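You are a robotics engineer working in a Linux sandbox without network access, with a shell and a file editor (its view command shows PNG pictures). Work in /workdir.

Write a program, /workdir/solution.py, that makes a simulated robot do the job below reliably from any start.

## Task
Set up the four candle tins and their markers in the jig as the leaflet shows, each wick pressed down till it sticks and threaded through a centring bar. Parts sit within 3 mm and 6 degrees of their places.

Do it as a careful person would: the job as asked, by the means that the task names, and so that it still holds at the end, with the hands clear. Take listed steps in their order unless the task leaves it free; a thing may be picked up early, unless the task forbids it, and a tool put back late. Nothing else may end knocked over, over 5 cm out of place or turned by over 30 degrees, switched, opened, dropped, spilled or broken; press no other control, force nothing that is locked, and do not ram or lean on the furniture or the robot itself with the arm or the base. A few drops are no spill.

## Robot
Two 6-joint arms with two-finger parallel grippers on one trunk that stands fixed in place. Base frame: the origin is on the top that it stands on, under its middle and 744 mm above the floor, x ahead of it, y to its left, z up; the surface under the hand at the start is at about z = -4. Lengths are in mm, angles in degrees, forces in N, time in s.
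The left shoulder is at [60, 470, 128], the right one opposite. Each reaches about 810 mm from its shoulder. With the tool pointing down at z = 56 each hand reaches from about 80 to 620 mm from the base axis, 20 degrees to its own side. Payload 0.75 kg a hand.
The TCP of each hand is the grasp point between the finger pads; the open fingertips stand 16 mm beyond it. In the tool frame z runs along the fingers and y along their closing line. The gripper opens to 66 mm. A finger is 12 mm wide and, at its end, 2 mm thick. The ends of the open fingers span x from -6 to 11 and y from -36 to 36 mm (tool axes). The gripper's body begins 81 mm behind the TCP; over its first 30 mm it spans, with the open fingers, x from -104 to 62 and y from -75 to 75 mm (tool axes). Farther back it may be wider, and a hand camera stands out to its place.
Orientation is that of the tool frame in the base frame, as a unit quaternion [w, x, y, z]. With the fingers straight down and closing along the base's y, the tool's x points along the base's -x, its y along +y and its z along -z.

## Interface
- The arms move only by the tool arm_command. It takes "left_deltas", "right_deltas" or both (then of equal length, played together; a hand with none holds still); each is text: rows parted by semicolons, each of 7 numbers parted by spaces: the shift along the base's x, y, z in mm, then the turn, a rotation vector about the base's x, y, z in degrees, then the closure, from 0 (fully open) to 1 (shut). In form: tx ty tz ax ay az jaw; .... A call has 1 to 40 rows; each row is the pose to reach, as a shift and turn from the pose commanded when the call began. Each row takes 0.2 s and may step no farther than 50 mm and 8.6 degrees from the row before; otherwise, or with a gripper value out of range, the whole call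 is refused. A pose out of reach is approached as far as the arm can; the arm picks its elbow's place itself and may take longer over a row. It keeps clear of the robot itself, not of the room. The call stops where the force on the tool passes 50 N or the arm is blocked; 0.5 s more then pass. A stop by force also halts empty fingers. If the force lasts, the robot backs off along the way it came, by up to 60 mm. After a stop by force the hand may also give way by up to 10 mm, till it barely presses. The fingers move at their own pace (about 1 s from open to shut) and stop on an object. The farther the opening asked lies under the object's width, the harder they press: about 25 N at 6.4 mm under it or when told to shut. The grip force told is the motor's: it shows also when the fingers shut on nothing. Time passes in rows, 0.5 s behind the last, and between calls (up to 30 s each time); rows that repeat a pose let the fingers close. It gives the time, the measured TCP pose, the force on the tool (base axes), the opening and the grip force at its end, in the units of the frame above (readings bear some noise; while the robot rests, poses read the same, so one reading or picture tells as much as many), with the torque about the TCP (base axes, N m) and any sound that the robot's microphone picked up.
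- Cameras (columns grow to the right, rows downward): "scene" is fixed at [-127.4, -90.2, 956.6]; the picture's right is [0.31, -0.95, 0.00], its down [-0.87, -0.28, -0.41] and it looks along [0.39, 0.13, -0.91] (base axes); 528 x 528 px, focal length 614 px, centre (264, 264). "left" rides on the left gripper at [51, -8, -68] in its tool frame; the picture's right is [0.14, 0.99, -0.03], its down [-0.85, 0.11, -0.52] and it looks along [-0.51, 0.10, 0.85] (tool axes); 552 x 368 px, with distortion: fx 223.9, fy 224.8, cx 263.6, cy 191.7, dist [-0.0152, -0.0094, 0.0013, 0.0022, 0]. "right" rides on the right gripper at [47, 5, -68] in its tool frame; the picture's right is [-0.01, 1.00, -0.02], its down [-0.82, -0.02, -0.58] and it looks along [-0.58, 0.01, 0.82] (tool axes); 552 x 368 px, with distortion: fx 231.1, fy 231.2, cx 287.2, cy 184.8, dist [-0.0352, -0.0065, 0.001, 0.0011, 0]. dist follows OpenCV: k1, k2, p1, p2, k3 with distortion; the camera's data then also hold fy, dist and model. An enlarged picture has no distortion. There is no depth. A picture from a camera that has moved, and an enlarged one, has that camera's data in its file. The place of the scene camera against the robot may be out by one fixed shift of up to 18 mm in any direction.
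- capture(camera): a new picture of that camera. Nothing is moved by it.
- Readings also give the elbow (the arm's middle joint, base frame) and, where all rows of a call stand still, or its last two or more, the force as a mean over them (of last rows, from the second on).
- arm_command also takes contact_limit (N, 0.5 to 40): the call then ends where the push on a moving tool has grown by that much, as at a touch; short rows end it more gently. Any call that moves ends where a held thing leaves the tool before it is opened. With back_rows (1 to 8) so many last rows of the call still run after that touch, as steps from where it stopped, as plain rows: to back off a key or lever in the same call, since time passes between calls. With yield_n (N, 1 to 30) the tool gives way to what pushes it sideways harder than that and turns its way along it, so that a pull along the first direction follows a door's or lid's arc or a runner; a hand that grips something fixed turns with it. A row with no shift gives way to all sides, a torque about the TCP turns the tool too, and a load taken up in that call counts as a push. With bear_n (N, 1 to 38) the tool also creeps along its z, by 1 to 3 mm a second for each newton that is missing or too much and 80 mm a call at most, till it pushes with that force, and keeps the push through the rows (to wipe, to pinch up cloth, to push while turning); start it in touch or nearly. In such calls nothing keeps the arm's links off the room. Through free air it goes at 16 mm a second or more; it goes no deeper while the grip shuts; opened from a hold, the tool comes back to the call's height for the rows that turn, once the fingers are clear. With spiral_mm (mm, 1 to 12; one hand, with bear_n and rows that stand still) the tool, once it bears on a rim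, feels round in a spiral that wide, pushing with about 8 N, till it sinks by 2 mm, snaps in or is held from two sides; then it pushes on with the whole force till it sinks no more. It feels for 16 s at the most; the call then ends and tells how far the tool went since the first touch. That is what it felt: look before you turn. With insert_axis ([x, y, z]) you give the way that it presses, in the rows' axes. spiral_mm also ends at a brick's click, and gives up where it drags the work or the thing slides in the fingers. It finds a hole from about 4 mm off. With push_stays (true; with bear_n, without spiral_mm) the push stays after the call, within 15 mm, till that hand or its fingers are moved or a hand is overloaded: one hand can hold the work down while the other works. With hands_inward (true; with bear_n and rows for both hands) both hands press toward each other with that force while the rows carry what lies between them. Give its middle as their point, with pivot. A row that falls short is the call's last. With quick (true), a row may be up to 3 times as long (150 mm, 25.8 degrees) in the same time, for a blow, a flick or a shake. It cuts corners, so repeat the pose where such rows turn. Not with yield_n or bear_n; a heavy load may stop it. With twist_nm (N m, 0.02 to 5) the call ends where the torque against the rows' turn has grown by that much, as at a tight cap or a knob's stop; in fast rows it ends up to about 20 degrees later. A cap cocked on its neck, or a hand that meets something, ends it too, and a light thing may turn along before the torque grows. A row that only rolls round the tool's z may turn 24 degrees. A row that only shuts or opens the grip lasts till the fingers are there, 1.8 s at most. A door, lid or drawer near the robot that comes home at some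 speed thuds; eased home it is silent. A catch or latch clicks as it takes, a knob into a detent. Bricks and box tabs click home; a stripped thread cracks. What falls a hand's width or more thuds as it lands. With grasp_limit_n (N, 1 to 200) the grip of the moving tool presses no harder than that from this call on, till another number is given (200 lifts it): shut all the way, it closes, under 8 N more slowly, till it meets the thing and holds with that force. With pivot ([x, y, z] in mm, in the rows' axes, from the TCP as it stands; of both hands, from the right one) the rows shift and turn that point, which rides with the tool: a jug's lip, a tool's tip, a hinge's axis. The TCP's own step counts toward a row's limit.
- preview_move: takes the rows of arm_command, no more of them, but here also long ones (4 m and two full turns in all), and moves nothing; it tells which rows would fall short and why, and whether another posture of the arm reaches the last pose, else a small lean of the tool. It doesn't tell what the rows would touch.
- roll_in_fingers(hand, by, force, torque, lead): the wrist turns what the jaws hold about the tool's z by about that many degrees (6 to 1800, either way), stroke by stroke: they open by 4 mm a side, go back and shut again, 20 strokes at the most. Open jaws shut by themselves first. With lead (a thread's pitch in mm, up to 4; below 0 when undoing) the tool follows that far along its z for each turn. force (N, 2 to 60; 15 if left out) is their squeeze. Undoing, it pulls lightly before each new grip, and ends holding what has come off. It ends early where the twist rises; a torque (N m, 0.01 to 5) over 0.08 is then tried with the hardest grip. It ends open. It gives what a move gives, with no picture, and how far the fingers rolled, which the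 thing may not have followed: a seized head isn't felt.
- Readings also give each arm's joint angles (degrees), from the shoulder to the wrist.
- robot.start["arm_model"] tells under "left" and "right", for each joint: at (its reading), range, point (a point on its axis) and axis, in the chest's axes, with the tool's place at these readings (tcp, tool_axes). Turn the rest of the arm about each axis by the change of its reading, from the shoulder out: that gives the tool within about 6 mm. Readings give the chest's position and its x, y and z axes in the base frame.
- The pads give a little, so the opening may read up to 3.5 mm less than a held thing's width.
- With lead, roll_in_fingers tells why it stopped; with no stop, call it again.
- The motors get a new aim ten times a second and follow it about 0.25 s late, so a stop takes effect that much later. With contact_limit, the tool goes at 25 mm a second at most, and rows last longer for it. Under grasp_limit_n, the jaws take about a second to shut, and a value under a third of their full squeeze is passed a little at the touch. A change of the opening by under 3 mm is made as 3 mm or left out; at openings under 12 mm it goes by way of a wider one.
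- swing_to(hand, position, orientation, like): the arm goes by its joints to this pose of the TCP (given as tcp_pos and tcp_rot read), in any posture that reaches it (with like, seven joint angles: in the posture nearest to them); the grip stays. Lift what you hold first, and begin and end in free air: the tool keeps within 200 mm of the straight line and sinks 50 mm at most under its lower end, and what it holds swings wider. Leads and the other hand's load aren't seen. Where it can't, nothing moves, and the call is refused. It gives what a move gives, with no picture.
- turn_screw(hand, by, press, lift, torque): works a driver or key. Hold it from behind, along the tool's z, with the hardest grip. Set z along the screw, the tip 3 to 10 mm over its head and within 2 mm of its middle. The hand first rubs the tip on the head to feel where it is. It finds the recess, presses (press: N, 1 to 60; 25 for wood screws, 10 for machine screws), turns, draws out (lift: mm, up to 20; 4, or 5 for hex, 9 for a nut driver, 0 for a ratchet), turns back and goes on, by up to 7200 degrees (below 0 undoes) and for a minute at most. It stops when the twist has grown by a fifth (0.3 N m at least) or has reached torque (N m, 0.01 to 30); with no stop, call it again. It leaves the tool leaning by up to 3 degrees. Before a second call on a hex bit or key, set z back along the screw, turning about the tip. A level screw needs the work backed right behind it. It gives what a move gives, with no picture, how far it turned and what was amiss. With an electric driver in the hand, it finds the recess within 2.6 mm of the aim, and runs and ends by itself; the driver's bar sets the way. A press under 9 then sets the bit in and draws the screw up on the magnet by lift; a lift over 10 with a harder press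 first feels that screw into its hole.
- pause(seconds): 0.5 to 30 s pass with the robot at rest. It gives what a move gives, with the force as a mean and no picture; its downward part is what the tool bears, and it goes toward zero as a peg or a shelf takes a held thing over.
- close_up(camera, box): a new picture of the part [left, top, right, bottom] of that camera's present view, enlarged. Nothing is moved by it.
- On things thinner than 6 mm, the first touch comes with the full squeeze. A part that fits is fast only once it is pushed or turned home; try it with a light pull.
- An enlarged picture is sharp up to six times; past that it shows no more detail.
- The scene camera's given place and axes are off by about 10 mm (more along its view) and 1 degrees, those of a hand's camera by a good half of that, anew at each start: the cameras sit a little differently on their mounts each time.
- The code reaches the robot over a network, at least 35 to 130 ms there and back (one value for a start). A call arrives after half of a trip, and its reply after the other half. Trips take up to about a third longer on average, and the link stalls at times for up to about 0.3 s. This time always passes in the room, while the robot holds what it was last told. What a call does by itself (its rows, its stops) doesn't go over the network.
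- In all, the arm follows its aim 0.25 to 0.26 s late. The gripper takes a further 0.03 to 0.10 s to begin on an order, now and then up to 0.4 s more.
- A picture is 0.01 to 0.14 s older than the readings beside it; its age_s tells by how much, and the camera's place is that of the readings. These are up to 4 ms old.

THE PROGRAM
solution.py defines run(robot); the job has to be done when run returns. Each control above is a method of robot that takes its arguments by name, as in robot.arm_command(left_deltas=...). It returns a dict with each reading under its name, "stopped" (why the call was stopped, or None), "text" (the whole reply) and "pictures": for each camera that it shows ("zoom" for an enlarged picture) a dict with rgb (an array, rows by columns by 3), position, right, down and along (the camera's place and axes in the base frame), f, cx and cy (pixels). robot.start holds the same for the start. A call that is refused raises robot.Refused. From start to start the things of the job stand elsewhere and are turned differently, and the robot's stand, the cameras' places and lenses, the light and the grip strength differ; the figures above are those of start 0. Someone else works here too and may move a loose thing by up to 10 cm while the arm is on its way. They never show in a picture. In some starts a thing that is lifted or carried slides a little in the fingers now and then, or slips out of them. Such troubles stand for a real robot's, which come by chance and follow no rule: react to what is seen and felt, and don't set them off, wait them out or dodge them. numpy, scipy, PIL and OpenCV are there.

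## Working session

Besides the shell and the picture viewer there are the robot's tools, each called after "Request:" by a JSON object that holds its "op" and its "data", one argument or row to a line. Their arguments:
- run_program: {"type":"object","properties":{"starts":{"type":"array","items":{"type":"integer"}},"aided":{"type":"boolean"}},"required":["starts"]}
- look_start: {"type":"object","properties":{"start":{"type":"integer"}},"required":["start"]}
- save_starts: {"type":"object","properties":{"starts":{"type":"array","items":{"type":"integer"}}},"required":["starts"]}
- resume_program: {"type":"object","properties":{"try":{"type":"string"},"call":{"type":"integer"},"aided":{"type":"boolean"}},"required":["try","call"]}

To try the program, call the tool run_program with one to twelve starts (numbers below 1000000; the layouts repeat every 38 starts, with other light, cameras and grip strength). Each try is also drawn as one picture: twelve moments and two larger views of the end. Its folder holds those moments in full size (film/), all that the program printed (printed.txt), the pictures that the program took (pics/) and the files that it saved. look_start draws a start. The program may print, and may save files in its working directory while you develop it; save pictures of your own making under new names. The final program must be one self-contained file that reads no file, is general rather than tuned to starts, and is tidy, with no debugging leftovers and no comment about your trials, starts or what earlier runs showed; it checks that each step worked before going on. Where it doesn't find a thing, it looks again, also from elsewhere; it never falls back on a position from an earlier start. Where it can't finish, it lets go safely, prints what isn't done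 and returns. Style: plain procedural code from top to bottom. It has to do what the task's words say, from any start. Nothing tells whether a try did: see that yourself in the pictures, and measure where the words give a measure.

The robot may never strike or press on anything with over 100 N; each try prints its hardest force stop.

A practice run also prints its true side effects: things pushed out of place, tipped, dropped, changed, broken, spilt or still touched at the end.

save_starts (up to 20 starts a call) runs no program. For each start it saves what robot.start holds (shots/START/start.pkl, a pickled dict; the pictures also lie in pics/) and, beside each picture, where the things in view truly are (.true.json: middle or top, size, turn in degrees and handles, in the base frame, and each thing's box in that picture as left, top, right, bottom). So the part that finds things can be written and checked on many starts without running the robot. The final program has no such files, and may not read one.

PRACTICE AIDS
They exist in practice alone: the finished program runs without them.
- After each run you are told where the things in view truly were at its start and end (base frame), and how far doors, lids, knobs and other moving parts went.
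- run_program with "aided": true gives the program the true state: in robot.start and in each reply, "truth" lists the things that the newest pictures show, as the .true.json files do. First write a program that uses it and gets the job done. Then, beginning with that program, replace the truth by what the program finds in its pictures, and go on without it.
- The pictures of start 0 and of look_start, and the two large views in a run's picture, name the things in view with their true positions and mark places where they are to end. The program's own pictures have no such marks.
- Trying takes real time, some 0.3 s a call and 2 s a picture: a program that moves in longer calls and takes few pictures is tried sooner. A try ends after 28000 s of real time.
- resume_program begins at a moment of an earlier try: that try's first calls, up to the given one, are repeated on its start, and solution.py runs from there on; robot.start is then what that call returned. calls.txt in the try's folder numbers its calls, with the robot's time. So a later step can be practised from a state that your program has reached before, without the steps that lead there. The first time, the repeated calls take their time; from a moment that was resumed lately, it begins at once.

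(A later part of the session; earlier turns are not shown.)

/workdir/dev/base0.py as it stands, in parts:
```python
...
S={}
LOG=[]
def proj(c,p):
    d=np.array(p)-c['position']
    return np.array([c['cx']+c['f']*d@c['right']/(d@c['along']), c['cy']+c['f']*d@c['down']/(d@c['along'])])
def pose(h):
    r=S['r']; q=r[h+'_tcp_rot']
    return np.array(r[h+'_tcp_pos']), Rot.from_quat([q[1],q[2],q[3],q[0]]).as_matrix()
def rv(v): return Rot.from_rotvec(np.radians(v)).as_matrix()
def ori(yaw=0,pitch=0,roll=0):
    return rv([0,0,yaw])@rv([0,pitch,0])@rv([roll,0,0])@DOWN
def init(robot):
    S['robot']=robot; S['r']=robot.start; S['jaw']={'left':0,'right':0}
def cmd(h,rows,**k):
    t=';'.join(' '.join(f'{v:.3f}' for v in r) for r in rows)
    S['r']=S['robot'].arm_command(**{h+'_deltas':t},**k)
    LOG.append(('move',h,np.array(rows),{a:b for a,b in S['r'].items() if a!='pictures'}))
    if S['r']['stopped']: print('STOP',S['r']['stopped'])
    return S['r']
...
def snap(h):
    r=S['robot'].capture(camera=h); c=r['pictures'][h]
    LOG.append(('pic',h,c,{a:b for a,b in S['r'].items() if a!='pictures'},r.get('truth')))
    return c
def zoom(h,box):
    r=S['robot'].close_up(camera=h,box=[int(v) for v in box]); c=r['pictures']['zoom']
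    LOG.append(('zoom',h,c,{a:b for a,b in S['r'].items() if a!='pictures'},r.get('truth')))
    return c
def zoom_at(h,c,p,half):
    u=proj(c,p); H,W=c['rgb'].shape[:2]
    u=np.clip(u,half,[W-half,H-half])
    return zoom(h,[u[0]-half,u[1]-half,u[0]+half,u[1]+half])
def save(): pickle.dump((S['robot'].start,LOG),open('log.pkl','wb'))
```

View /tmp/m.png

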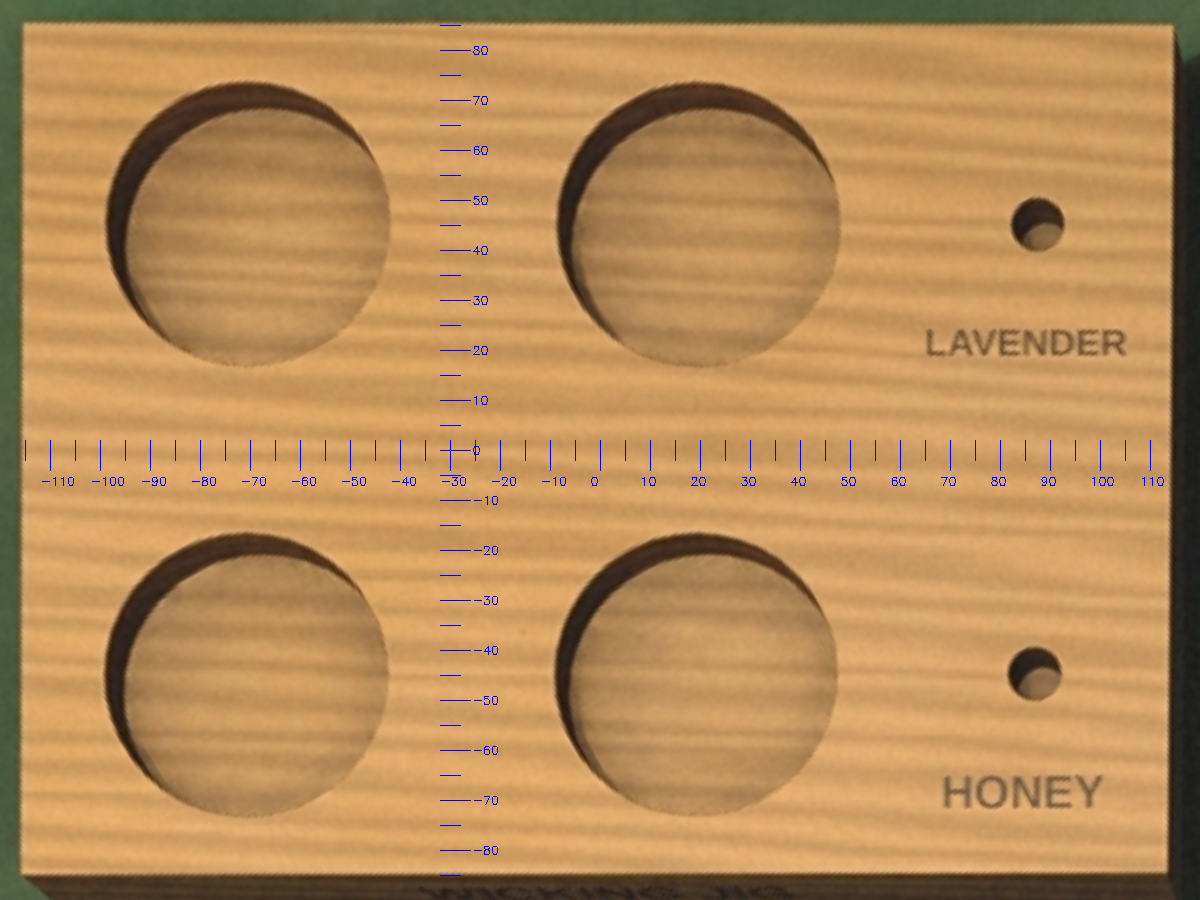

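```bash
cd /workdir; cat > dev/kin0.py <<'E'
SIDE={'left':-1,'right':1}
def Rz(a): c,s=np.cos(a),np.sin(a); return np.array([[c,-s,0],[s,c,0],[0,0,1]])
def Ry(a): c,s=np.cos(a),np.sin(a); return np.array([[c,0,s],[0,1,0],[-s,0,c]])
UP,FORE,HAND,KINK=305.85,300.,199.8,np.radians(11.227)
def joints(r,h):
    q=np.radians(np.array(r[h+'_joint angles'])[[0,1,3,4,5,6]]); s=SIDE[h]
    return q*[s,1,1,s,1,s]
def fk(h,q):
    p=np.array([60,-470.*SIDE[h],128]); A=Rz(q[0])
    p=p+A@Ry(q[1]+KINK)[:,2]*UP
    B=A@Ry(q[1]+q[2]); p=p+B[:,2]*FORE
    R=B@Rz(q[3])@Ry(q[4])@Rz(q[5])
    return p+R[:,2]*HAND,R
def ik(h,p,R):
    w=p-R[:,2]*HAND-np.array([60,-470.*SIDE[h],128]); d=np.linalg.norm(w)
    if d>UP+FORE: return None
    q0=np.arctan2(w[1],w[0]); e=np.arccos((d*d-UP*UP-FORE*FORE)/(2*UP*FORE))
    a=np.arctan2(np.hypot(w[0],w[1]),w[2])-np.arctan2(FORE*np.sin(e),UP+FORE*np.cos(e))
    M=(Rz(q0)@Ry(a+e)).T@R
    return np.array([q0,a-KINK,e+KINK,np.arctan2(M[1,2],M[0,2]),np.arccos(np.clip(M[2,2],-1,1)),np.arctan2(M[2,1],-M[2,0])])
E
cat dev/base0.py dev/kin0.py > dev/b.py; cat > /tmp/a.py <<'E'
import sys; sys.path.insert(0,'dev')
from b import *
np.set_printoptions(precision=2,suppress=True,linewidth=200)
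st,L=pickle.load(open('runs/004_start1/log.pkl','rb'))
for e in L[::5]:
    h=e[1]; S['r']=e[3]; p,R=pose(h); q=joints(e[3],h); p2,R2=fk(h,q)
    print(h,p2-p,np.degrees(Rot.from_matrix(R2@R.T).as_rotvec()),np.degrees(ik(h,p,R)-q))
for s in range(26):
    d=pickle.load(open(f'shots/{s}/start.pkl','rb')); S['r']=d; o=''
    for h in ['left','right']:
        p,R=pose(h); c=d['pictures'][h]
        o+=f" | {p.round()} cam{(R.T@(c['position']-p)).round()} {R.T@c['along']} f{c['f']:.0f}"
    print(s,d['arm_model']['left']['point'][1][:2],d['chest position'][2],o)
E
python3 /tmp/a.py
```

```text
right [ 0.46 -0.14  0.05] [ 0.13 -0.03  0.1 ] [ 0.06  0.16 -0.28 -0.03  0.25  0.16]
right [ 0.1  -0.13 -0.28] [-0.05  0.04  0.06] [ 0.02 -0.32  0.59 -0.   -0.33  0.07]
right [-0.16 -0.06  0.22] [-0.03  0.08  0.05] [ 0.01 -0.25  0.55 -0.05 -0.35  0.12]
right [-0.22  0.   -0.09] [0.04 0.17 0.03] [ 0.06 -0.02  0.03 -0.17 -0.06  0.16]
right [-0.07 -0.46 -0.12] [-0.12  0.02  0.08] [ 0.01 -0.01  0.01  0.12 -0.07  0.04]
right [-0.12 -0.12 -0.43] [-0.06  0.03  0.04] [-0.   -0.02 -0.05 -0.02  0.02  0.04]
right [ 0.01 -0.04  0.07] [0.01 0.03 0.09] [ 0.02  0.05 -0.04 -0.04  0.07  0.11]
left [-0.07 -0.19 -0.22] [-0.05  0.14 -0.  ] [-0.03 -0.09  0.05  0.12 -0.07 -0.08]
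left [0.02 0.39 0.06] [-0.03 -0.05  0.01] [-0.05  0.06 -0.07 -0.    0.06 -0.05]
left [-0.22 -0.05 -0.1 ] [ 0.05  0.04 -0.14] [ 0.01  0.02 -0.02  0.01 -0.03 -0.14]
left [-0.03 -0.13 -0.34] [ 0.17  0.08 -0.11] [ 0.17 -0.22  0.03 -0.12  0.02  0.1 ]
0 [60.0, 470.0] 128.0  | [294. 199. 301.] cam[ 51.  -8. -69.] [-0.51  0.1   0.85] f224 | [340. -90. 212.] cam[ 49.   5. -68.] [-0.58  0.01  0.82] f231
1 [60.0, 470.0] 127.8  | [294. 357. 312.] cam[ 54.  -3. -67.] [-0.52  0.1   0.85] f190 | [287.  -7. 212.] cam[ 53.   8. -64.] [-0.53 -0.    0.85] f193
2 [60.0, 470.0] 127.9  | [348. 232. 212.] cam[ 45.   0. -66.] [-0.62  0.04  0.79] f270 | [338. -94. 211.] cam[ 46.  -3. -65.] [-0.54 -0.03  0.84] f210
3 [60.0, 470.0] 128.0  | [350. 384. 304.] cam[ 47.   4. -67.] [-0.55  0.07  0.83] f171 | [287.  -6. 208.] cam[ 45.   3. -63.] [-0.52 -0.06  0.85] f188
4 [60.0, 470.0] 128.1  | [346. 299. 291.] cam[ 45.  -5. -66.] [-0.52 -0.04  0.86] f179 | [350. -39. 214.] cam[ 52.   7. -65.] [-0.56 -0.03  0.83] f184
5 [60.0, 470.0] 127.9  | [306. 177. 250.] cam[ 52.  -9. -64.] [-0.53  0.06  0.85] f183 | [348. -49. 210.] cam[ 51.   7. -66.] [-0.62 -0.    0.79] f189
6 [60.0, 470.0] 127.9  | [297. 193. 264.] cam[ 45.  -6. -63.] [-0.58  0.02  0.81] f214 | [ 331. -117.  212.] cam[ 52.  -1. -65.] [-0.59 -0.04  0.81] f165
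7 [60.0, 470.0] 128.0  | [280. 217. 309.] cam[ 49.  -4. -68.] [-0.62 -0.03  0.78] f151 | [286.  -3. 210.] cam[ 45.  -2. -65.] [-0.61 -0.01  0.79] f203
8 [60.0, 470.0] 127.9  | [327. 261. 274.] cam[ 49.  -7. -69.] [-0.62  0.08  0.78] f175 | [282. -46. 207.] cam[ 57.  -0. -68.] [-0.53 -0.03  0.85] f162
9 [60.0, 470.0] 128.0  | [399. 298. 218.] cam[ 52.  -6. -67.] [-0.51  0.09  0.86] f203 | [339. -88. 217.] cam[ 52.   4. -68.] [-0.53  0.02  0.85] f182
10 [60.0, 470.0] 128.1  | [364. 263. 213.] cam[ 48.  -1. -64.] [-0.54  0.09  0.84] f176 | [342. -80. 211.] cam[ 49.   2. -65.] [-0.54 -0.06  0.84] f166
11 [60.0, 470.0] 128.0  | [293. 200. 292.] cam[ 47.  -3. -67.] [-0.6   0.06  0.8 ] f163 | [345. -64. 214.] cam[ 52.   3. -68.] [-0.51 -0.07  0.85] f205
12 [60.0, 470.0] 128.1  | [328. 129. 217.] cam[ 52. -10. -69.] [-0.55 -0.03  0.83] f191 | [ 331. -119.  217.] cam[ 53.   6. -68.] [-0.61 -0.    0.79] f170
13 [60.0, 470.0] 128.0  | [276. 223. 301.] cam[ 52.  -2. -65.] [-0.55 -0.03  0.83] f174 | [345. -65. 216.] cam[ 47.  -1. -65.] [-0.56 -0.08  0.83] f187
14 [60.0, 470.0] 127.9  | [296. 195. 289.] cam[ 48.   3. -69.] [-0.58  0.07  0.81] f230 | [ 326. -133.  256.] cam[ 50.  -3. -62.] [-0.63 -0.07  0.77] f155
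15 [60.0, 470.0] 127.9  | [375. 184. 207.] cam[ 54. -10. -69.] [-0.58 -0.03  0.82] f182 | [342. -80. 227.] cam[ 53.   8. -63.] [-0.56 -0.04  0.83] f192
16 [60.0, 470.0] 128.0  | [364. 204. 211.] cam[ 45.   1. -64.] [-0.58  0.05  0.81] f193 | [ 330. -123.  256.] cam[ 48.   4. -68.] [-0.57 -0.    0.82] f180
17 [60.0, 470.0] 127.9  | [289. 204. 288.] cam[ 54.  -4. -67.] [-0.59  0.03  0.81] f177 | [343. -72. 212.] cam[ 53.   1. -64.] [-0.53 -0.02  0.85] f221
18 [60.0, 470.0] 127.9  | [368. 198. 214.] cam[ 44.  -3. -64.] [-0.53  0.03  0.85] f187 | [ 325. -134.  214.] cam[ 52.  -3. -68.] [-0.59 -0.08  0.8 ] f242
19 [60.0, 470.0] 128.1  | [313. 278. 257.] cam[ 50.   2. -65.] [-0.59  0.06  0.8 ] f201 | [350. -36. 214.] cam[ 57.   1. -67.] [-0.58  0.01  0.82] f188
20 [60.0, 470.0] 128.0  | [305. 287. 274.] cam[ 46.   3. -67.] [-0.62  0.01  0.78] f167 | [286. -15. 209.] cam[ 50.  -3. -66.] [-0.56 -0.09  0.83] f149
21 [60.0, 470.0] 127.9  | [311. 169. 259.] cam[ 48.  -4. -66.] [-0.54 -0.02  0.84] f198 | [337. -97. 216.] cam[ 45.   1. -63.] [-0.55 -0.    0.83] f183
22 [60.0, 470.0] 127.8  | [294. 198. 262.] cam[ 52.   1. -66.] [-0.55  0.01  0.84] f172 | [347. -55. 209.] cam[ 53.  -2. -64.] [-0.53 -0.09  0.84] f159
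23 [60.0, 470.0] 128.1  | [322. 146. 236.] cam[ 51.   0. -64.] [-0.61  0.08  0.79] f178 | [339. -92. 214.] cam[ 56.  -2. -63.] [-0.6 -0.   0.8] f168
24 [60.0, 470.0] 128.0  | [430. 331. 212.] cam[ 51.  -4. -67.] [-0.58  0.02  0.82] f159 | [282. -52. 211.] cam[ 55.   1. -63.] [-0.5  -0.1   0.86] f207
25 [60.0, 470.0] 128.0  | [294. 199. 304.] cam[ 49.  -4. -65.] [-0.54  0.03  0.84] f188 | [ 333. -115.  250.] cam[ 50.  10. -63.] [-0.56 -0.06  0.83] f200
```

```bash
cd /workdir; cat >> dev/kin0.py <<'E'
def goq(h,q,hold=1):
    p0,R0=pose(h); q0=joints(S['r'],h); pa,Ra=fk(h,q0)
    for n in range(1,39):
        P=[fk(h,q0+(q-q0)*i/n) for i in range(n+1)]
        if all(np.linalg.norm(a[0]-b[0])<40 and Rot.from_matrix(a[1]@b[1].T).magnitude()<0.14 for a,b in zip(P,P[1:])): break
    rows=[[*(p-pa),*np.degrees(Rot.from_matrix(R@Ra.T).as_rotvec()),S['jaw'][h]] for p,R in P[1:]+P[-1:]*hold]
    return cmd(h,rows)
def okq(q):
    if q is None: return False
    d=np.degrees(q)
    return -60<d[1]<66 and 25<d[2]<150 and abs(d[3])<100 and 15<d[4]<120 and abs(d[5])<160
def park(h):
    goq(h,ik(h,np.array([300,-430.*SIDE[h],230]),ori(10*SIDE[h])))
E
cat dev/base0.py dev/kin0.py > dev/b.py; cat dev/b.py - > solution.py <<'E'
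def run(robot):
    init(robot)
    rng=np.random.default_rng(1)
    park('left');park('right')
    T=robot.start['truth']+robot.capture(camera='scene')['truth']
    J=[t for t in T if t['name']=='wicking jig'][0]
    top=np.array([*J['centre'][:2],J['foot_top_z'][1]])
    cor=[top+Rz(np.radians(J['yaw']))@[a*115,b*85,0] for a in(-1,1) for b in(-1,1)]
    c=snap('scene'); zoom_at('scene',c,top,110)
    for h in ['left','right']:
        n=0; c0=snap(h); p0,R0=pose(h)
        while n<45:
            az=np.degrees(np.arctan2(top[1]+470*SIDE[h],top[0]-60))
            R=ori(az+rng.uniform(-130,130),rng.uniform(-25,35),rng.uniform(-20,20))
            ray=np.array([-0.15+rng.uniform(-.15,.15),rng.uniform(-.4,.4),1]); d=rng.uniform(180,340)
            p=top-R@(np.array([50,0,-66])+ray/np.linalg.norm(ray)*d)
            q=ik(h,p,R)
            if not okq(q) or p[2]<125 or p[0]>400 or p[0]<130 or not 150<(p-R[:,2]*150)[0]<400: continue
            n+=1; goq(h,q)
            for k in range(1 if n%5 else 4):
                if k:
                    cmd(h,[[*rng.uniform(-10,10,3),*rng.uniform(-2,2,3),0]]*2)
                p,R=pose(h); M=R@R0.T
                c=dict(c0,position=p+M@(c0['position']-p0),right=M@c0['right'],down=M@c0['down'],along=M@c0['along'])
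                u=np.array([proj(c,x) for x in cor]); m=c['f']*0.12
                zoom(h,[*np.maximum(u.min(0)-m,0),*np.minimum(u.max(0)+m,[552,368])])
        goq(h,ik(h,np.array([280,-40.*SIDE[h],130]),ori(60*SIDE[h])))
        LOG.append(('stairs',h))
        if h=='right':
          for ax in range(3):
            e=Rz(np.radians(60*SIDE[h]))[:,ax]
            for s in [1]*7+[-1]*12:
                cmd(h,[[*(e*s*1.5),0,0,0,0]])
        LOG.append(('end',h))
        park(h)
    save()
E
```

```text
(no output)
```

Request:
{"op": "run_program", "data": {
  "starts": [0,9,10],
  "aided": true
}}

```text
start 0: the program ran to its end; ended at 442 s after 356 calls; force stops 0; side effects: none; picture: runs/005_start0/film.png
truly, at the start (base frame, mm): wicking jig middle [282.0, 65.0, 10.0], turned -100.0 degrees; black candle tin middle [303.0, 380.0, 33.0], turned -113.0 degrees; black candle tin middle [375.0, 253.0, 33.0], turned 78.0 degrees; gold candle tin middle [406.0, 302.0, 33.0], turned -116.0 degrees; gold candle tin middle [416.0, 375.0, 33.0], turned 153.0 degrees; centring bar middle [121.0, -168.0, 4.0], turned -103.0 degrees; centring bar middle [264.0, -286.0, 9.0], turned -110.0 degrees; centring bar middle [285.0, -205.0, 20.0], turned 139.0 degrees; centring bar middle [393.0, -208.0, 20.0], turned -53.0 degrees; purple scent marker middle [156.0, 286.0, 13.0], turned 91.0 degrees; yellow scent marker middle [184.0, 333.0, 13.0], turned -113.0 degrees; tabbed wick middle [251.0, -98.0, 46.0], turned -113.0 degrees; tabbed wick middle [302.0, -119.0, 46.0], turned 135.0 degrees; tabbed wick middle [354.0, -140.0, 46.0], turned 139.0 degrees; tabbed wick middle [406.0, -161.0, 46.0], turned -12.0 degrees; wick board middle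 [306.0, -183.0, 5.0], turned -112.0 degrees
truly, at the end (base frame, mm): wicking jig middle [282.0, 65.0, 10.0], turned -100.0 degrees; black candle tin middle [303.0, 380.0, 33.0], turned -113.0 degrees; black candle tin middle [375.0, 253.0, 33.0], turned 78.0 degrees; gold candle tin middle [406.0, 302.0, 33.0], turned -116.0 degrees; gold candle tin middle [416.0, 375.0, 33.0], turned 153.0 degrees; centring bar middle [121.0, -168.0, 4.0], turned -103.0 degrees; centring bar middle [264.0, -286.0, 9.0], turned -110.0 degrees; centring bar middle [285.0, -205.0, 20.0], turned 139.0 degrees; centring bar middle [393.0, -208.0, 20.0], turned -53.0 degrees; purple scent marker middle [156.0, 286.0, 13.0], turned 91.0 degrees; yellow scent marker middle [184.0, 333.0, 13.0], turned -113.0 degrees; tabbed wick middle [251.0, -98.0, 46.0], turned -113.0 degrees; tabbed wick middle [302.0, -119.0, 46.0], turned 135.0 degrees; tabbed wick middle [354.0, -140.0, 46.0], turned 139.0 degrees; tabbed wick middle [406.0, -161.0, 46.0], turned -12.0 degrees; tin board middle [329.0, 312.0, 5.0], turned -93.0 degrees

start 9: the program ran to its end; ended at 434 s after 356 calls; force stops 0; side effects: none; picture: runs/005_start9/film.png
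truly, at the start (base frame, mm): wicking jig middle [261.0, 37.0, 14.0], turned 40.0 degrees; black candle tin middle [376.0, 300.0, 37.0], turned 149.0 degrees; black candle tin middle [379.0, 233.0, 37.0], turned 31.0 degrees; gold candle tin middle [360.0, 367.0, 37.0], turned -115.0 degrees; gold candle tin middle [467.0, 307.0, 37.0], turned 5.0 degrees; centring bar middle [157.0, -205.0, 7.0], turned 154.0 degrees; centring bar middle [327.0, -279.0, 25.0], turned 142.0 degrees; centring bar middle [401.0, -237.0, 25.0], turned 60.0 degrees; centring bar middle [452.0, -313.0, 25.0], turned 150.0 degrees; purple scent marker middle [160.0, 283.0, 17.0], turned -91.0 degrees; yellow scent marker middle [222.0, 276.0, 17.0], turned 103.0 degrees; tabbed wick middle [264.0, -177.0, 51.0], turned 100.0 degrees; tabbed wick middle [323.0, -176.0, 51.0], turned -77.0 degrees; tabbed wick middle [382.0, -175.0, 51.0], turned -75.0 degrees; tabbed wick middle [441.0, -175.0, 51.0], turned 125.0 degrees; tin board middle [369.0, 283.0, 8.0], turned -93.0 degrees
truly, at the end (base frame, mm): wicking jig middle [261.0, 37.0, 14.0], turned 40.0 degrees; black candle tin middle [376.0, 300.0, 37.0], turned 149.0 degrees; black candle tin middle [379.0, 233.0, 37.0], turned 31.0 degrees; gold candle tin middle [360.0, 367.0, 37.0], turned -115.0 degrees; gold candle tin middle [467.0, 307.0, 37.0], turned 5.0 degrees; centring bar middle [157.0, -205.0, 7.0], turned 154.0 degrees; centring bar middle [327.0, -279.0, 25.0], turned 142.0 degrees; centring bar middle [401.0, -237.0, 25.0], turned 60.0 degrees; centring bar middle [452.0, -313.0, 25.0], turned 150.0 degrees; purple scent marker middle [160.0, 283.0, 17.0], turned -91.0 degrees; yellow scent marker middle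 [222.0, 276.0, 17.0], turned 103.0 degrees; tabbed wick middle [264.0, -177.0, 51.0], turned 100.0 degrees; tabbed wick middle [323.0, -176.0, 51.0], turned -77.0 degrees; tabbed wick middle [382.0, -175.0, 51.0], turned -75.0 degrees; tabbed wick middle [441.0, -175.0, 51.0], turned 125.0 degrees; tin board middle [369.0, 283.0, 8.0], turned -93.0 degrees

start 10: the program ran to its end; ended at 415 s after 356 calls; force stops 0; side effects: none; picture: runs/005_start10/film.png
truly, at the start (base frame, mm): wicking jig middle [216.0, 34.0, 8.0], turned 99.0 degrees; black candle tin middle [363.0, 374.0, 31.0], turned 28.0 degrees; black candle tin middle [374.0, 295.0, 31.0], turned -30.0 degrees; gold candle tin middle [249.0, 410.0, 31.0], turned -110.0 degrees; gold candle tin middle [248.0, 260.0, 31.0], turned -65.0 degrees; centring bar middle [216.0, -220.0, 12.0], turned -169.0 degrees; centring bar middle [295.0, -231.0, 18.0], turned -32.0 degrees; centring bar middle [469.0, -111.0, 2.0], turned 118.0 degrees; centring bar middle [410.0, -264.0, 18.0], turned -57.0 degrees; purple scent marker middle [94.0, 236.0, 4.0], turned 92.0 degrees; yellow scent marker middle [81.0, 277.0, 11.0], turned -154.0 degrees; tabbed wick middle [265.0, -149.0, 44.0], turned -59.0 degrees; tabbed wick middle [322.0, -155.0, 44.0], turned -116.0 degrees; tabbed wick middle [378.0, -161.0, 44.0], turned 178.0 degrees; tabbed wick middle [434.0, -167.0, 44.0], turned -7.0 degrees; tin board middle [293.0, 322.0, 2.0], turned -89.0 degrees
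truly, at the end (base frame, mm): wicking jig middle [216.0, 34.0, 8.0], turned 99.0 degrees; black candle tin middle [363.0, 374.0, 31.0], turned 28.0 degrees; black candle tin middle [374.0, 295.0, 31.0], turned -30.0 degrees; gold candle tin middle [249.0, 410.0, 31.0], turned -110.0 degrees; gold candle tin middle [248.0, 260.0, 31.0], turned -65.0 degrees; centring bar middle [216.0, -220.0, 12.0], turned -169.0 degrees; centring bar middle [295.0, -231.0, 18.0], turned -32.0 degrees; centring bar middle [469.0, -111.0, 2.0], turned 118.0 degrees; centring bar middle [410.0, -264.0, 18.0], turned -57.0 degrees; purple scent marker middle [94.0, 236.0, 4.0], turned 92.0 degrees; yellow scent marker middle [81.0, 277.0, 11.0], turned -154.0 degrees; tabbed wick middle [265.0, -149.0, 44.0], turned -59.0 degrees; tabbed wick middle [322.0, -155.0, 44.0], turned -116.0 degrees; tabbed wick middle [378.0, -161.0, 44.0], turned 178.0 degrees; tabbed wick middle [434.0, -167.0, 44.0], turned -7.0 degrees; tin board middle [293.0, 322.0, 2.0], turned -89.0 degrees
```

```bash
cd /workdir; df -h . | tail -1; du -sh runs/*
```

```text
/dev/vda        252G  1.9G   80G   3% /
7.6M	runs/003_start0
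26M	runs/004_start1
136M	runs/005_start0
143M	runs/005_start10
137M	runs/005_start9
```

```bash
cd /workdir; cat > dev/vis0.py <<'E'
import cv2
def tf(R=np.eye(3),p=(0,0,0)):
    T=np.eye(4); T[:3,:3]=R; T[:3,3]=p; return T
inv=np.linalg.inv
def apply(T,X): return np.asarray(X)@T[:3,:3].T+T[:3,3]
def twist(v): return tf(Rot.from_rotvec(v[3:]).as_matrix(),v[:3])
def untwist(T): return np.r_[T[:3,3],Rot.from_matrix(T[:3,:3]).as_rotvec()]
def camT(c): return tf(Rot.from_matrix(np.c_[c['right'],c['down'],c['along']]).as_matrix(),c['position'])
def pix(c,X): return X[...,:2]/X[...,2:]*c['f']+[c['cx']-.5,c['cy']-.5]
def samp(img,u):
    u=np.asarray(u,np.float32); return cv2.remap(img,u[...,0],u[...,1],cv2.INTER_LINEAR,borderMode=cv2.BORDER_REPLICATE)
G=dict(px0=-70,px1=20,py=45,pr=28.3,pd=12,hx=87.5,hr=5.3,L=115,W=85)
def jig_edges(eye,G=G):
    X=[];Tn=[];D=[];K=[]
    L,W=G['L'],G['W']
    for a,b,d in [((-L,-W),(L,-W),(0,-1)),((-L,W),(L,W),(0,1)),((-L,-W),(-L,W),(-1,0)),((L,-W),(L,W),(1,0))]:
        a=np.r_[a,0];b=np.r_[b,0]
        for t in np.linspace(.02,.98,50): X.append(a+(b-a)*t);Tn.append((b-a)/np.linalg.norm(b-a));D.append(np.r_[d,0]);K.append(True)
    for x,r,n in[(G['px0'],G['pr'],48),(G['px1'],G['pr'],48),(G['hx'],G['hr'],20)]:
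        for y in(-G['py'],G['py']):
            for t in np.arange(n)*2*np.pi/n:
                e=np.array([np.cos(t),np.sin(t),0]); p=np.array([x,y,0])+r*e; v=eye-p; k=-(v@e)/v[2]
                X.append(p);Tn.append([-e[1],e[0],0]);D.append(-e);K.append(k>0.15)
                if r>10:
                    p=p-[0,0,G['pd']]; v=eye-p; o=p+v*G['pd']/v[2]
                    X.append(p);Tn.append([-e[1],e[0],0]);D.append(e);K.append(k>0.15 and np.hypot(o[0]-x,o[1]-y)<r-1.5)
    return np.array(X),np.array(Tn),np.array(D,float),np.array(K)
def fit_jig(c,T,ranges=(14,8,5,3,2,2)):
    img=c['rgb'].astype(np.float32); H,W=img.shape[:2]
    ch=cv2.GaussianBlur(img[...,0],(0,0),0.7)
    for Rg in ranges:
        eye=inv(T)[:3,3]
        X,Tn,D,K=jig_edges(eye); Xc=apply(T,X); u=pix(c,Xc)
        t=pix(c,apply(T,X+Tn*.1))-u; n=np.c_[-t[:,1],t[:,0]]/np.linalg.norm(t,axis=1)[:,None]
        n*=np.sign(((pix(c,apply(T,X+D*.1))-u)*n).sum(1))[:,None]
        K&=(u>4).all(1)&(u<[W-5,H-5]).all(1)
        s=np.arange(-Rg-1.5,Rg+1.51,.5); P=samp(ch,u[:,None]+n[:,None]*s[:,None])
        g=P[:,:-4]-P[:,4:]; s=s[2:-2]; i=g[:,1:-1].argmax(1)+1; r=np.arange(len(i))
        a,b,d=g[r,i-1],g[r,i],g[r,i+1]; K&=(b>22)&(b>=a)&(b>=d)
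        off=s[i]+.5*np.clip((a-d)/(2*(a-2*b+d)-1e-6),-1,1)
        u1=(u+n*off[:,None])[K];n=n[K];Xk=X[K]
        for it in range(5):
            Xc=apply(T,Xk); e=((u1-pix(c,Xc))*n).sum(1)
            A=np.c_[n,-(n*Xc[:,:2]).sum(1)/Xc[:,2]]*c['f']/Xc[:,2:]@T[:3,:3]; J=np.c_[A,np.cross(Xk,A)]
            w=1/(1+(e/(Rg*(.5 if it<2 else .2)))**2)**2
            T=T@twist(np.linalg.solve(J.T@(J*w[:,None])+np.eye(6)*1e-3,J.T@(w*e)))
    good=abs(e)<.8
    return T,dict(n=n[good],u=u1[good],idx=np.flatnonzero(K)[good],eye=eye,rms=e[good].std(),cnt=good.sum())
def coarse_jig(c,T):
    img=c['rgb'].astype(np.float32); ch=cv2.GaussianBlur(np.clip((img[...,0]-img[...,2])+(img[...,0]-img[...,1])+img[...,0]*.5-80,-40,40),(0,0),1)
    best=None
    for dy in(-6,-3,0,3,6):
      for dz in(-15,0,15):
        T1=T@tf(rv([0,0,dy]),[0,0,dz])
        gx,gy=np.meshgrid(np.arange(-180,181,2.),np.arange(-150,151,2.))
        M=samp(ch,pix(c,apply(T1,np.dstack([gx,gy,0*gx]))))
        tx,ty=np.meshgrid(np.arange(-126,127,2.),np.arange(-96,97,2.)); d=np.maximum(abs(tx)-115,abs(ty)-85)
        tm=(np.where(d>0,-1,1)*(abs(d)<10)).astype(np.float32); tm[tm<0]*=(tm>0).sum()/(tm<0).sum()
        r=cv2.matchTemplate(M,tm,cv2.TM_CCORR); _,v,_,l=cv2.minMaxLoc(r)
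        if best is None or v>best[0]: best=(v,T1@tf(p=[l[0]*2-54,l[1]*2-54,0]))
    return best[1]
E
cat dev/base0.py dev/kin0.py dev/vis0.py > dev/b.py; cat > dev/cal1.py <<'E'
import sys; sys.path.insert(0,'dev')
from b import *
np.set_printoptions(precision=2,suppress=True,linewidth=200)
for run in sys.argv[1:]:
    st,L=pickle.load(open(f'runs/{run}/log.pkl','rb'))
    J=[t for t in st['truth'] if t['name']=='wicking jig'][0]; s=(J['size'][0]+J['size'][1])/400
    TJ=tf(Rz(np.radians(J['yaw'])),[*J['centre'][:2],J['foot_top_z'][1]])
    out=[];ims=[]
    for i,e in enumerate(L):
        if e[0]!='zoom': continue
        c=e[2]; T=inv(camT(c))@TJ; T[:3,3]/=s
        T,info=fit_jig(c,coarse_jig(c,T))
        out.append(dict(h=e[1],c={k:v for k,v in c.items() if k!='rgb'},r=e[3],T=T,i=i,**info))
        im=c['rgb'][...,::-1].copy()
        for u in info['u']: cv2.circle(im,tuple(np.int32(u+.5)),1,(255,0,0),-1)
        ims.append(im)
    print(run,[int(o['cnt']) for o in out][::4],np.mean([o['rms'] for o in out]))
    pickle.dump((s,TJ,out,[e if e[0]!='zoom' else ('zoom',) for e in L if e[0]!='pic']),open(f'dev/cal_{run}.pkl','wb'))
    cv2.imwrite('/tmp/m.png',np.vstack([np.hstack([ims[1+(j*3+k)*16] for k in range(3)]) for j in range(3)]))
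E
python3 dev/cal1.py 005_start0 005_start10 005_start9
```

```text
005_start0 [373, 346, 320, 332, 278, 298, 341, 283, 247, 321, 252, 355, 258, 314, 275, 244, 374, 297, 293, 278, 282, 318, 350, 311, 268, 312, 268, 221, 360, 286, 291, 252, 285, 261, 294, 301, 295] 0.19793313651572175
005_start10 [360, 322, 346, 250, 380, 346, 114, 352, 347, 310, 358, 324, 326, 310, 384, 288, 343, 374, 349, 257, 343, 304, 309, 340, 220, 269, 369, 300, 297, 304, 294, 348, 321, 359, 316, 303, 248] 0.19153507092357838
005_start9 [310, 354, 389, 296, 242, 253, 337, 276, 182, 300, 334, 293, 253, 360, 253, 313, 373, 316, 302, 271, 276, 267, 232, 358, 320, 307, 357, 276, 382, 332, 348, 363, 310, 370, 251, 344, 359] 0.17812792192778068
```

View /tmp/m.png

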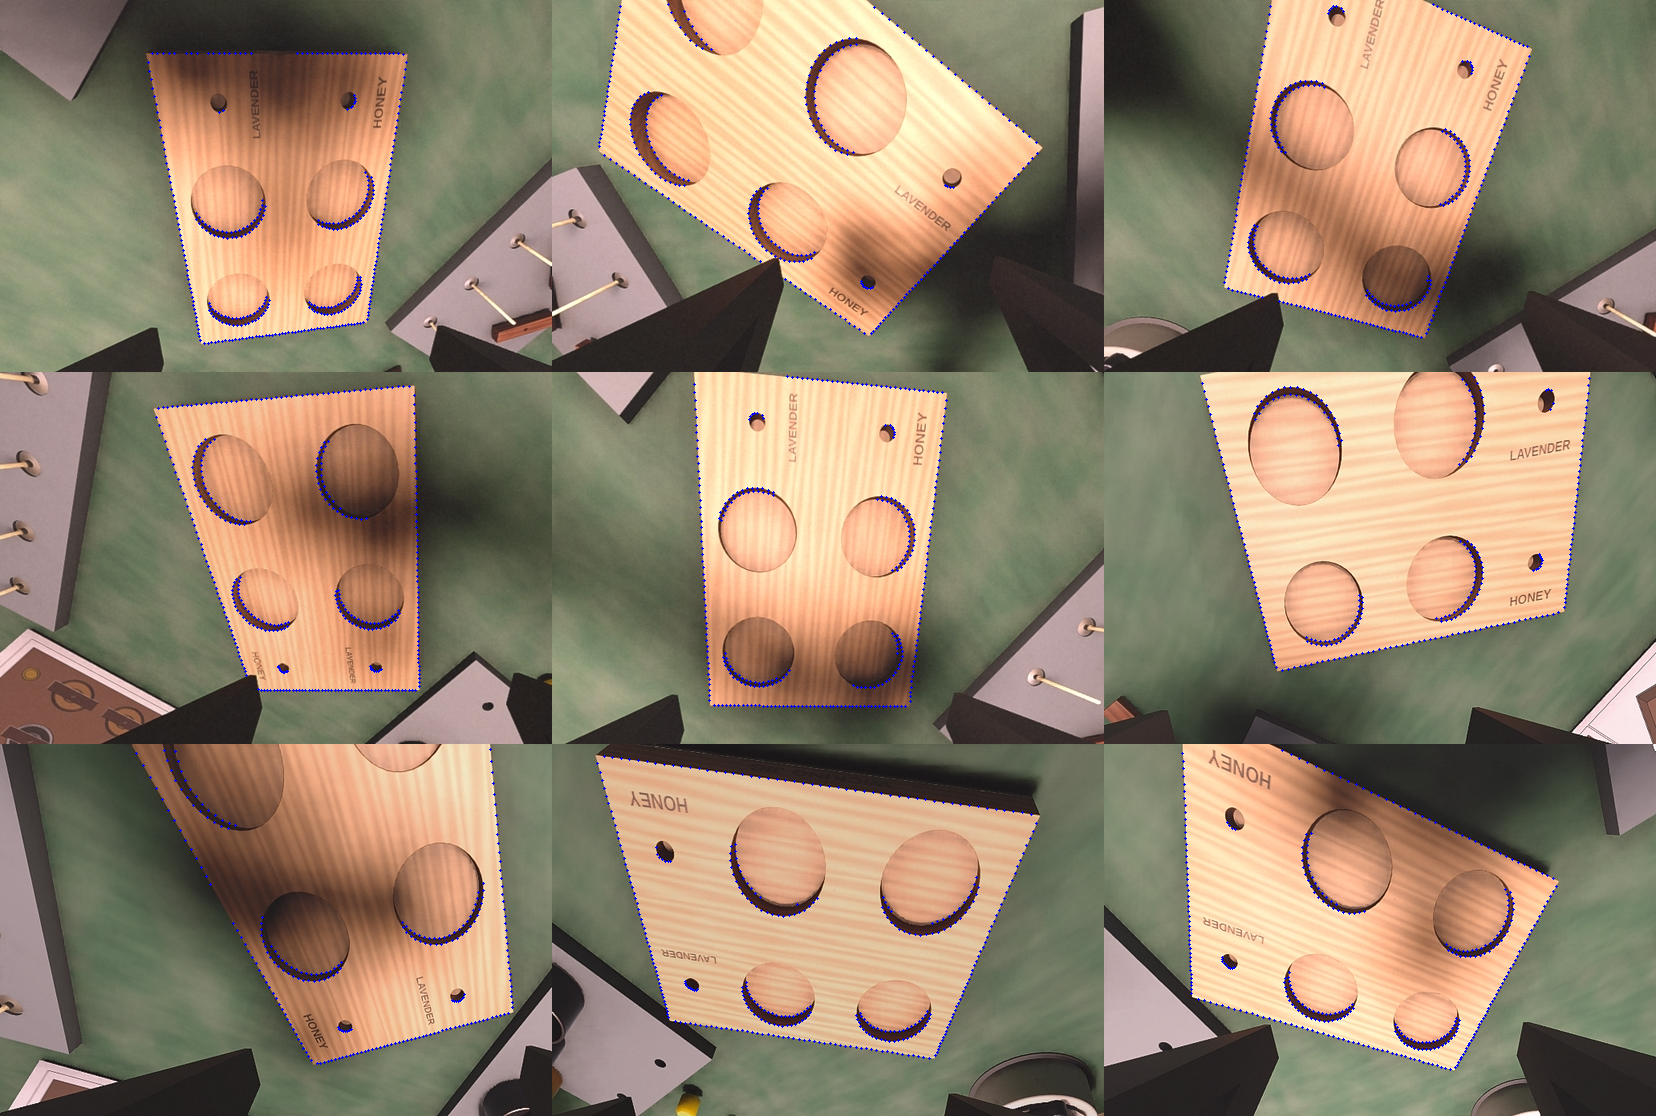

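```bash
cd /workdir; cat > dev/cal2.py <<'E'
import sys; sys.path.insert(0,'dev')
from b import *
from scipy.optimize import least_squares
np.set_printoptions(precision=2,suppress=True,linewidth=200)
keys=['px0','px1','py','pr','pd','hx','hr','W']
for run in sys.argv[1:]:
  s,TJ,out,L=pickle.load(open(f'dev/cal_{run}.pkl','rb'))
  for h in['left','right']:
    O=[o for o in out if o['h']==h and o['cnt']>240][::3]
    def res(o,g,v):
        Gx=dict(G); Gx.update({k:G[k]+x for k,x in zip(keys,g)})
        key=tuple(g[:8])
        if key not in C: C[key]=jig_edges(np.array([0,0,100.]),Gx)[0]
        X=C[key][o['idx']]; c=dict(o['c']); c['cx']+=g[9]*c['f']/100; c['cy']+=g[10]*c['f']/100; c['f']*=1+g[8]/100
        Xc=apply(o['T']@twist(v),X); Xc[:,:2]*=1+g[12]*((Xc[:,:2]/Xc[:,2:])**2).sum(1)[:,None]/100
        return ((o['u']-pix(c,Xc))*o['n']).sum(1)-g[11]
    C={};A=[];B=[]
    for o in O:
        z=np.zeros(13); e=res(o,z,np.zeros(6))
        Jg=np.array([(res(o,d*1e-3,np.zeros(6))-e)/1e-3 for d in np.eye(13)]).T
        Jv=np.array([(res(o,z,d*1e-5)-e)/1e-5 for d in np.eye(6)]).T
        Q=np.linalg.qr(Jv)[0]; A.append(Jg-Q@(Q.T@Jg));B.append(e-Q@(Q.T@e))
    A=np.vstack(A);B=np.concatenate(B); g=-np.linalg.lstsq(A,B)[0]
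    print(run,h,np.array([G[k] for k in keys])+g[:8],'f% cx cy bias k1',g[8:],B.std().round(3),(B+A@g).std().round(3))
E
python3 dev/cal2.py 005_start0 005_start10 005_start9
cat > dev/cal3.py <<'E'
import sys; sys.path.insert(0,'dev')
from b import *
from scipy.optimize import least_squares
np.set_printoptions(precision=2,suppress=True,linewidth=200)
def frames(h,q):
    p0=np.array([60,-470.*SIDE[h],128]); A=Rz(q[0]); p1=p0+A@Ry(q[1]+KINK)[:,2]*UP
    B=A@Ry(q[1]+q[2]); p2=p1+B[:,2]*FORE; C=B@Rz(q[3]); R=C@Ry(q[4])@Rz(q[5])
    return np.array([p0,p0,p1,p2,p2,p2]),np.array([A[:,2],A[:,1],A[:,1],B[:,2],C[:,1],R[:,2]]),R
def grav(h,q):
    P,A,R=frames(h,q); M=[(1,.8,(P[1]+P[2]*2)/3),(2,.75,(P[2]*.45+P[3]*.55)),(5,.8,P[3]+R@[-15,0,95])]
    return np.array([sum(m*np.cross(c-P[j],[0,0,-9.81e-3])@A[j] for k,m,c in M if k>=j) for j in range(6)])
def load(run,h):
    s,TJ,out,L=pickle.load(open(f'dev/cal_{run}.pkl','rb'))
    O=[o for o in out if o['h']==h and o['cnt']>230]
    for o in O:
        S['r']=o['r']; p,R=pose(h); o['E']=tf(R,p); o['q']=joints(o['r'],h); o['C']=camT(o['c']); o['g']=grav(h,o['q'])
        prev=[e for e in L[:o['i']] if e[0]=='move']
        o['F']=np.r_[o['r'][h+'_wrist_force'],o['r'][h+'_wrist_torque']]
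        P,A,_=frames(h,o['q']); o['tau']=np.cross(A,p-P)@o['F'][:3]/1000+A@o['F'][3:]
    X=twist(np.mean([untwist(inv(o['E'])@o['C']) for o in O],0))
    return s,TJ,O,X
if __name__=='__main__':
 for run in sys.argv[1:]:
  for h in['left','right']:
    s,TJ,O,X=load(run,h)
    def res(x,use):
        x=x*use; r=[]
        for o in O:
            dq=np.radians(x[:6]+x[13:19]*o['g']+x[19:25]*np.tanh(o['g']/.1)+x[31:37]*o['tau'])
            p,R=fk(h,o['q']);p2,R2=fk(h,o['q']+dq)
            C=twist(x[25:31]*[1,1,1,.01745,.01745,.01745])@tf(R2,p2)@inv(tf(R,p))@o['C']@twist(x[6:12]*[1,1,1,.01745,.01745,.01745])
            T=o['T'].copy(); T[:3,3]*=s*(1+x[12]/100)
            D=C@T; r.append(np.r_[D[:3,3]-TJ[:3,3],np.degrees(Rot.from_matrix(D[:3,:3]@TJ[:3,:3].T).as_rotvec())])
        return np.array(r)
    r=res(np.zeros(37),0); print(run,h,'raw mean',r.mean(0),'sd',r.std(0))
    for name,idx in[('off',range(13)),('+flex',range(19)),('+play',range(25)),('+base',range(31)),('+tau',[*range(25),*range(31,37)])]:
        use=np.zeros(37);use[list(idx)]=1
        f=least_squares(lambda x:np.r_[(res(x,use)*[1,1,1,4,4,4]).ravel(),x*.03],np.zeros(37),loss='soft_l1',max_nfev=8)
        x=f.x; print('  ',name,res(x,use).std(0))
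        if name in('+play',): print('      off',x[:6],'cam',x[6:12],'s',x[12].round(2),'\n      flex',x[13:19],'play',x[19:25])
E
python3 dev/cal3.py 005_start0 005_start9
```

```text
005_start0 left [-69.98  19.93  44.95  28.04  11.31  87.78   4.99  85.02] f% cx cy bias k1 [ 0.14  0.04 -0.1  -0.   -0.02] 0.222 0.18
005_start0 right [-70.    20.02  44.96  28.21  11.68  87.91   5.22  84.93] f% cx cy bias k1 [ 0.09  0.05 -0.01 -0.14 -0.02] 0.17 0.145
005_start10 left [-70.09  19.9   45.01  28.09  11.45  87.9    5.12  84.99] f% cx cy bias k1 [ 0.21  0.03 -0.08 -0.04  0.02] 0.197 0.154
005_start10 right [-70.1   19.85  45.    28.16  11.68  87.92   4.96  84.98] f% cx cy bias k1 [ 0.    0.   -0.17 -0.03 -0.03] 0.186 0.161
005_start9 left [-70.    19.97  45.    28.13  11.47  87.86   5.16  85.02] f% cx cy bias k1 [-0.05  0.01 -0.28 -0.09  0.07] 0.187 0.156
005_start9 right [-70.09  20.    45.03  28.2   11.79  87.94   5.18  84.98] f% cx cy bias k1 [ 0.07  0.02 -0.23 -0.09  0.02] 0.177 0.141
005_start0 left raw mean [  3.95   7.28 -12.82   1.63   0.57   0.46] sd [6.65 7.39 2.08 0.34 0.47 0.26]
   off [1.14 1.23 1.24 0.19 0.16 0.11]
   +flex [0.9  0.79 0.67 0.19 0.15 0.12]
   +play [1.25 1.45 1.04 0.22 0.23 0.15]
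      off [-0.48 -0.59 -0.05 -0.15 -0.94 -2.42] cam [-5.49 -1.27 -1.58 -0.39 -1.43  2.02] s -1.61 
      flex [0.   0.02 0.04 0.41 0.52 0.02] play [ 0.   -0.59 -0.05  0.18  0.08  0.14]
   +base [1.23 1.04 0.78 0.27 0.26 0.09]
   +tau [1.29 1.45 1.03 0.22 0.23 0.14]
005_start0 right raw mean [ 10.14 -16.42 -11.7   -3.91  -1.75  -0.44] sd [4.02 3.63 4.4  0.57 0.57 0.69]
   off [0.92 1.2  1.34 0.12 0.09 0.14]
   +flex [1.18 1.27 1.28 0.18 0.19 0.24]
   +play [1.01 1.56 1.16 0.24 0.21 0.21]
      off [-0.54 -0.35 -0.04  3.35 -1.21 -0.44] cam [-0.24  0.02  0.   -0.47  0.26 -0.11] s -0.08 
      flex [-0.   -0.03  0.04  0.01 -0.11 -0.  ] play [-0.   -0.35 -0.04  0.23 -0.28 -0.01]
   +base [0.89 1.25 0.92 0.16 0.13 0.22]
   +tau [1.01 1.51 1.22 0.23 0.21 0.21]
005_start9 left raw mean [-6.76 -2.08  6.23 -1.23  2.25  1.44] sd [2.74 2.79 3.09 0.36 0.38 0.38]
   off [0.65 0.68 0.59 0.13 0.17 0.06]
   +flex [1.31 1.56 1.55 0.39 0.34 0.14]
   +play [1.42 1.45 1.42 0.37 0.34 0.15]
      off [-0.17  0.15 -0.02  1.43 -0.23  0.68] cam [-0.08 -0.03  0.01 -0.02 -0.36  0.66] s 0.08 
      flex [ 0.    0.05  0.    0.01 -0.    0.  ] play [-0.    0.15 -0.02  0.04 -0.1   0.04]
   +base [1.44 1.78 1.31 0.32 0.32 0.17]
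   +tau [1.44 1.44 1.42 0.38 0.35 0.15]
005_start9 right raw mean [-0.07  2.73  2.48  0.96 -0.71 -0.83] sd [7.98 5.74 2.98 0.33 0.25 0.39]
   off [0.6  0.6  0.59 0.19 0.15 0.07]
   +flex [5.02 3.78 1.75 0.24 0.39 0.22]
   +play [4.57 3.71 1.65 0.28 0.5  0.26]
      off [-0.01  0.06  0.07  0.09  0.64 -0.4 ] cam [-0.11  0.3   0.14 -0.67  0.12 -0.32] s -0.02 
      flex [-0.    0.01  0.02 -0.18 -0.04 -0.  ] play [ 0.    0.06  0.07 -0.35 -0.06 -0.01]
   +base [4.49 3.58 1.59 0.27 0.48 0.27]
   +tau [3.9  3.26 1.56 0.35 0.58 0.19]
```

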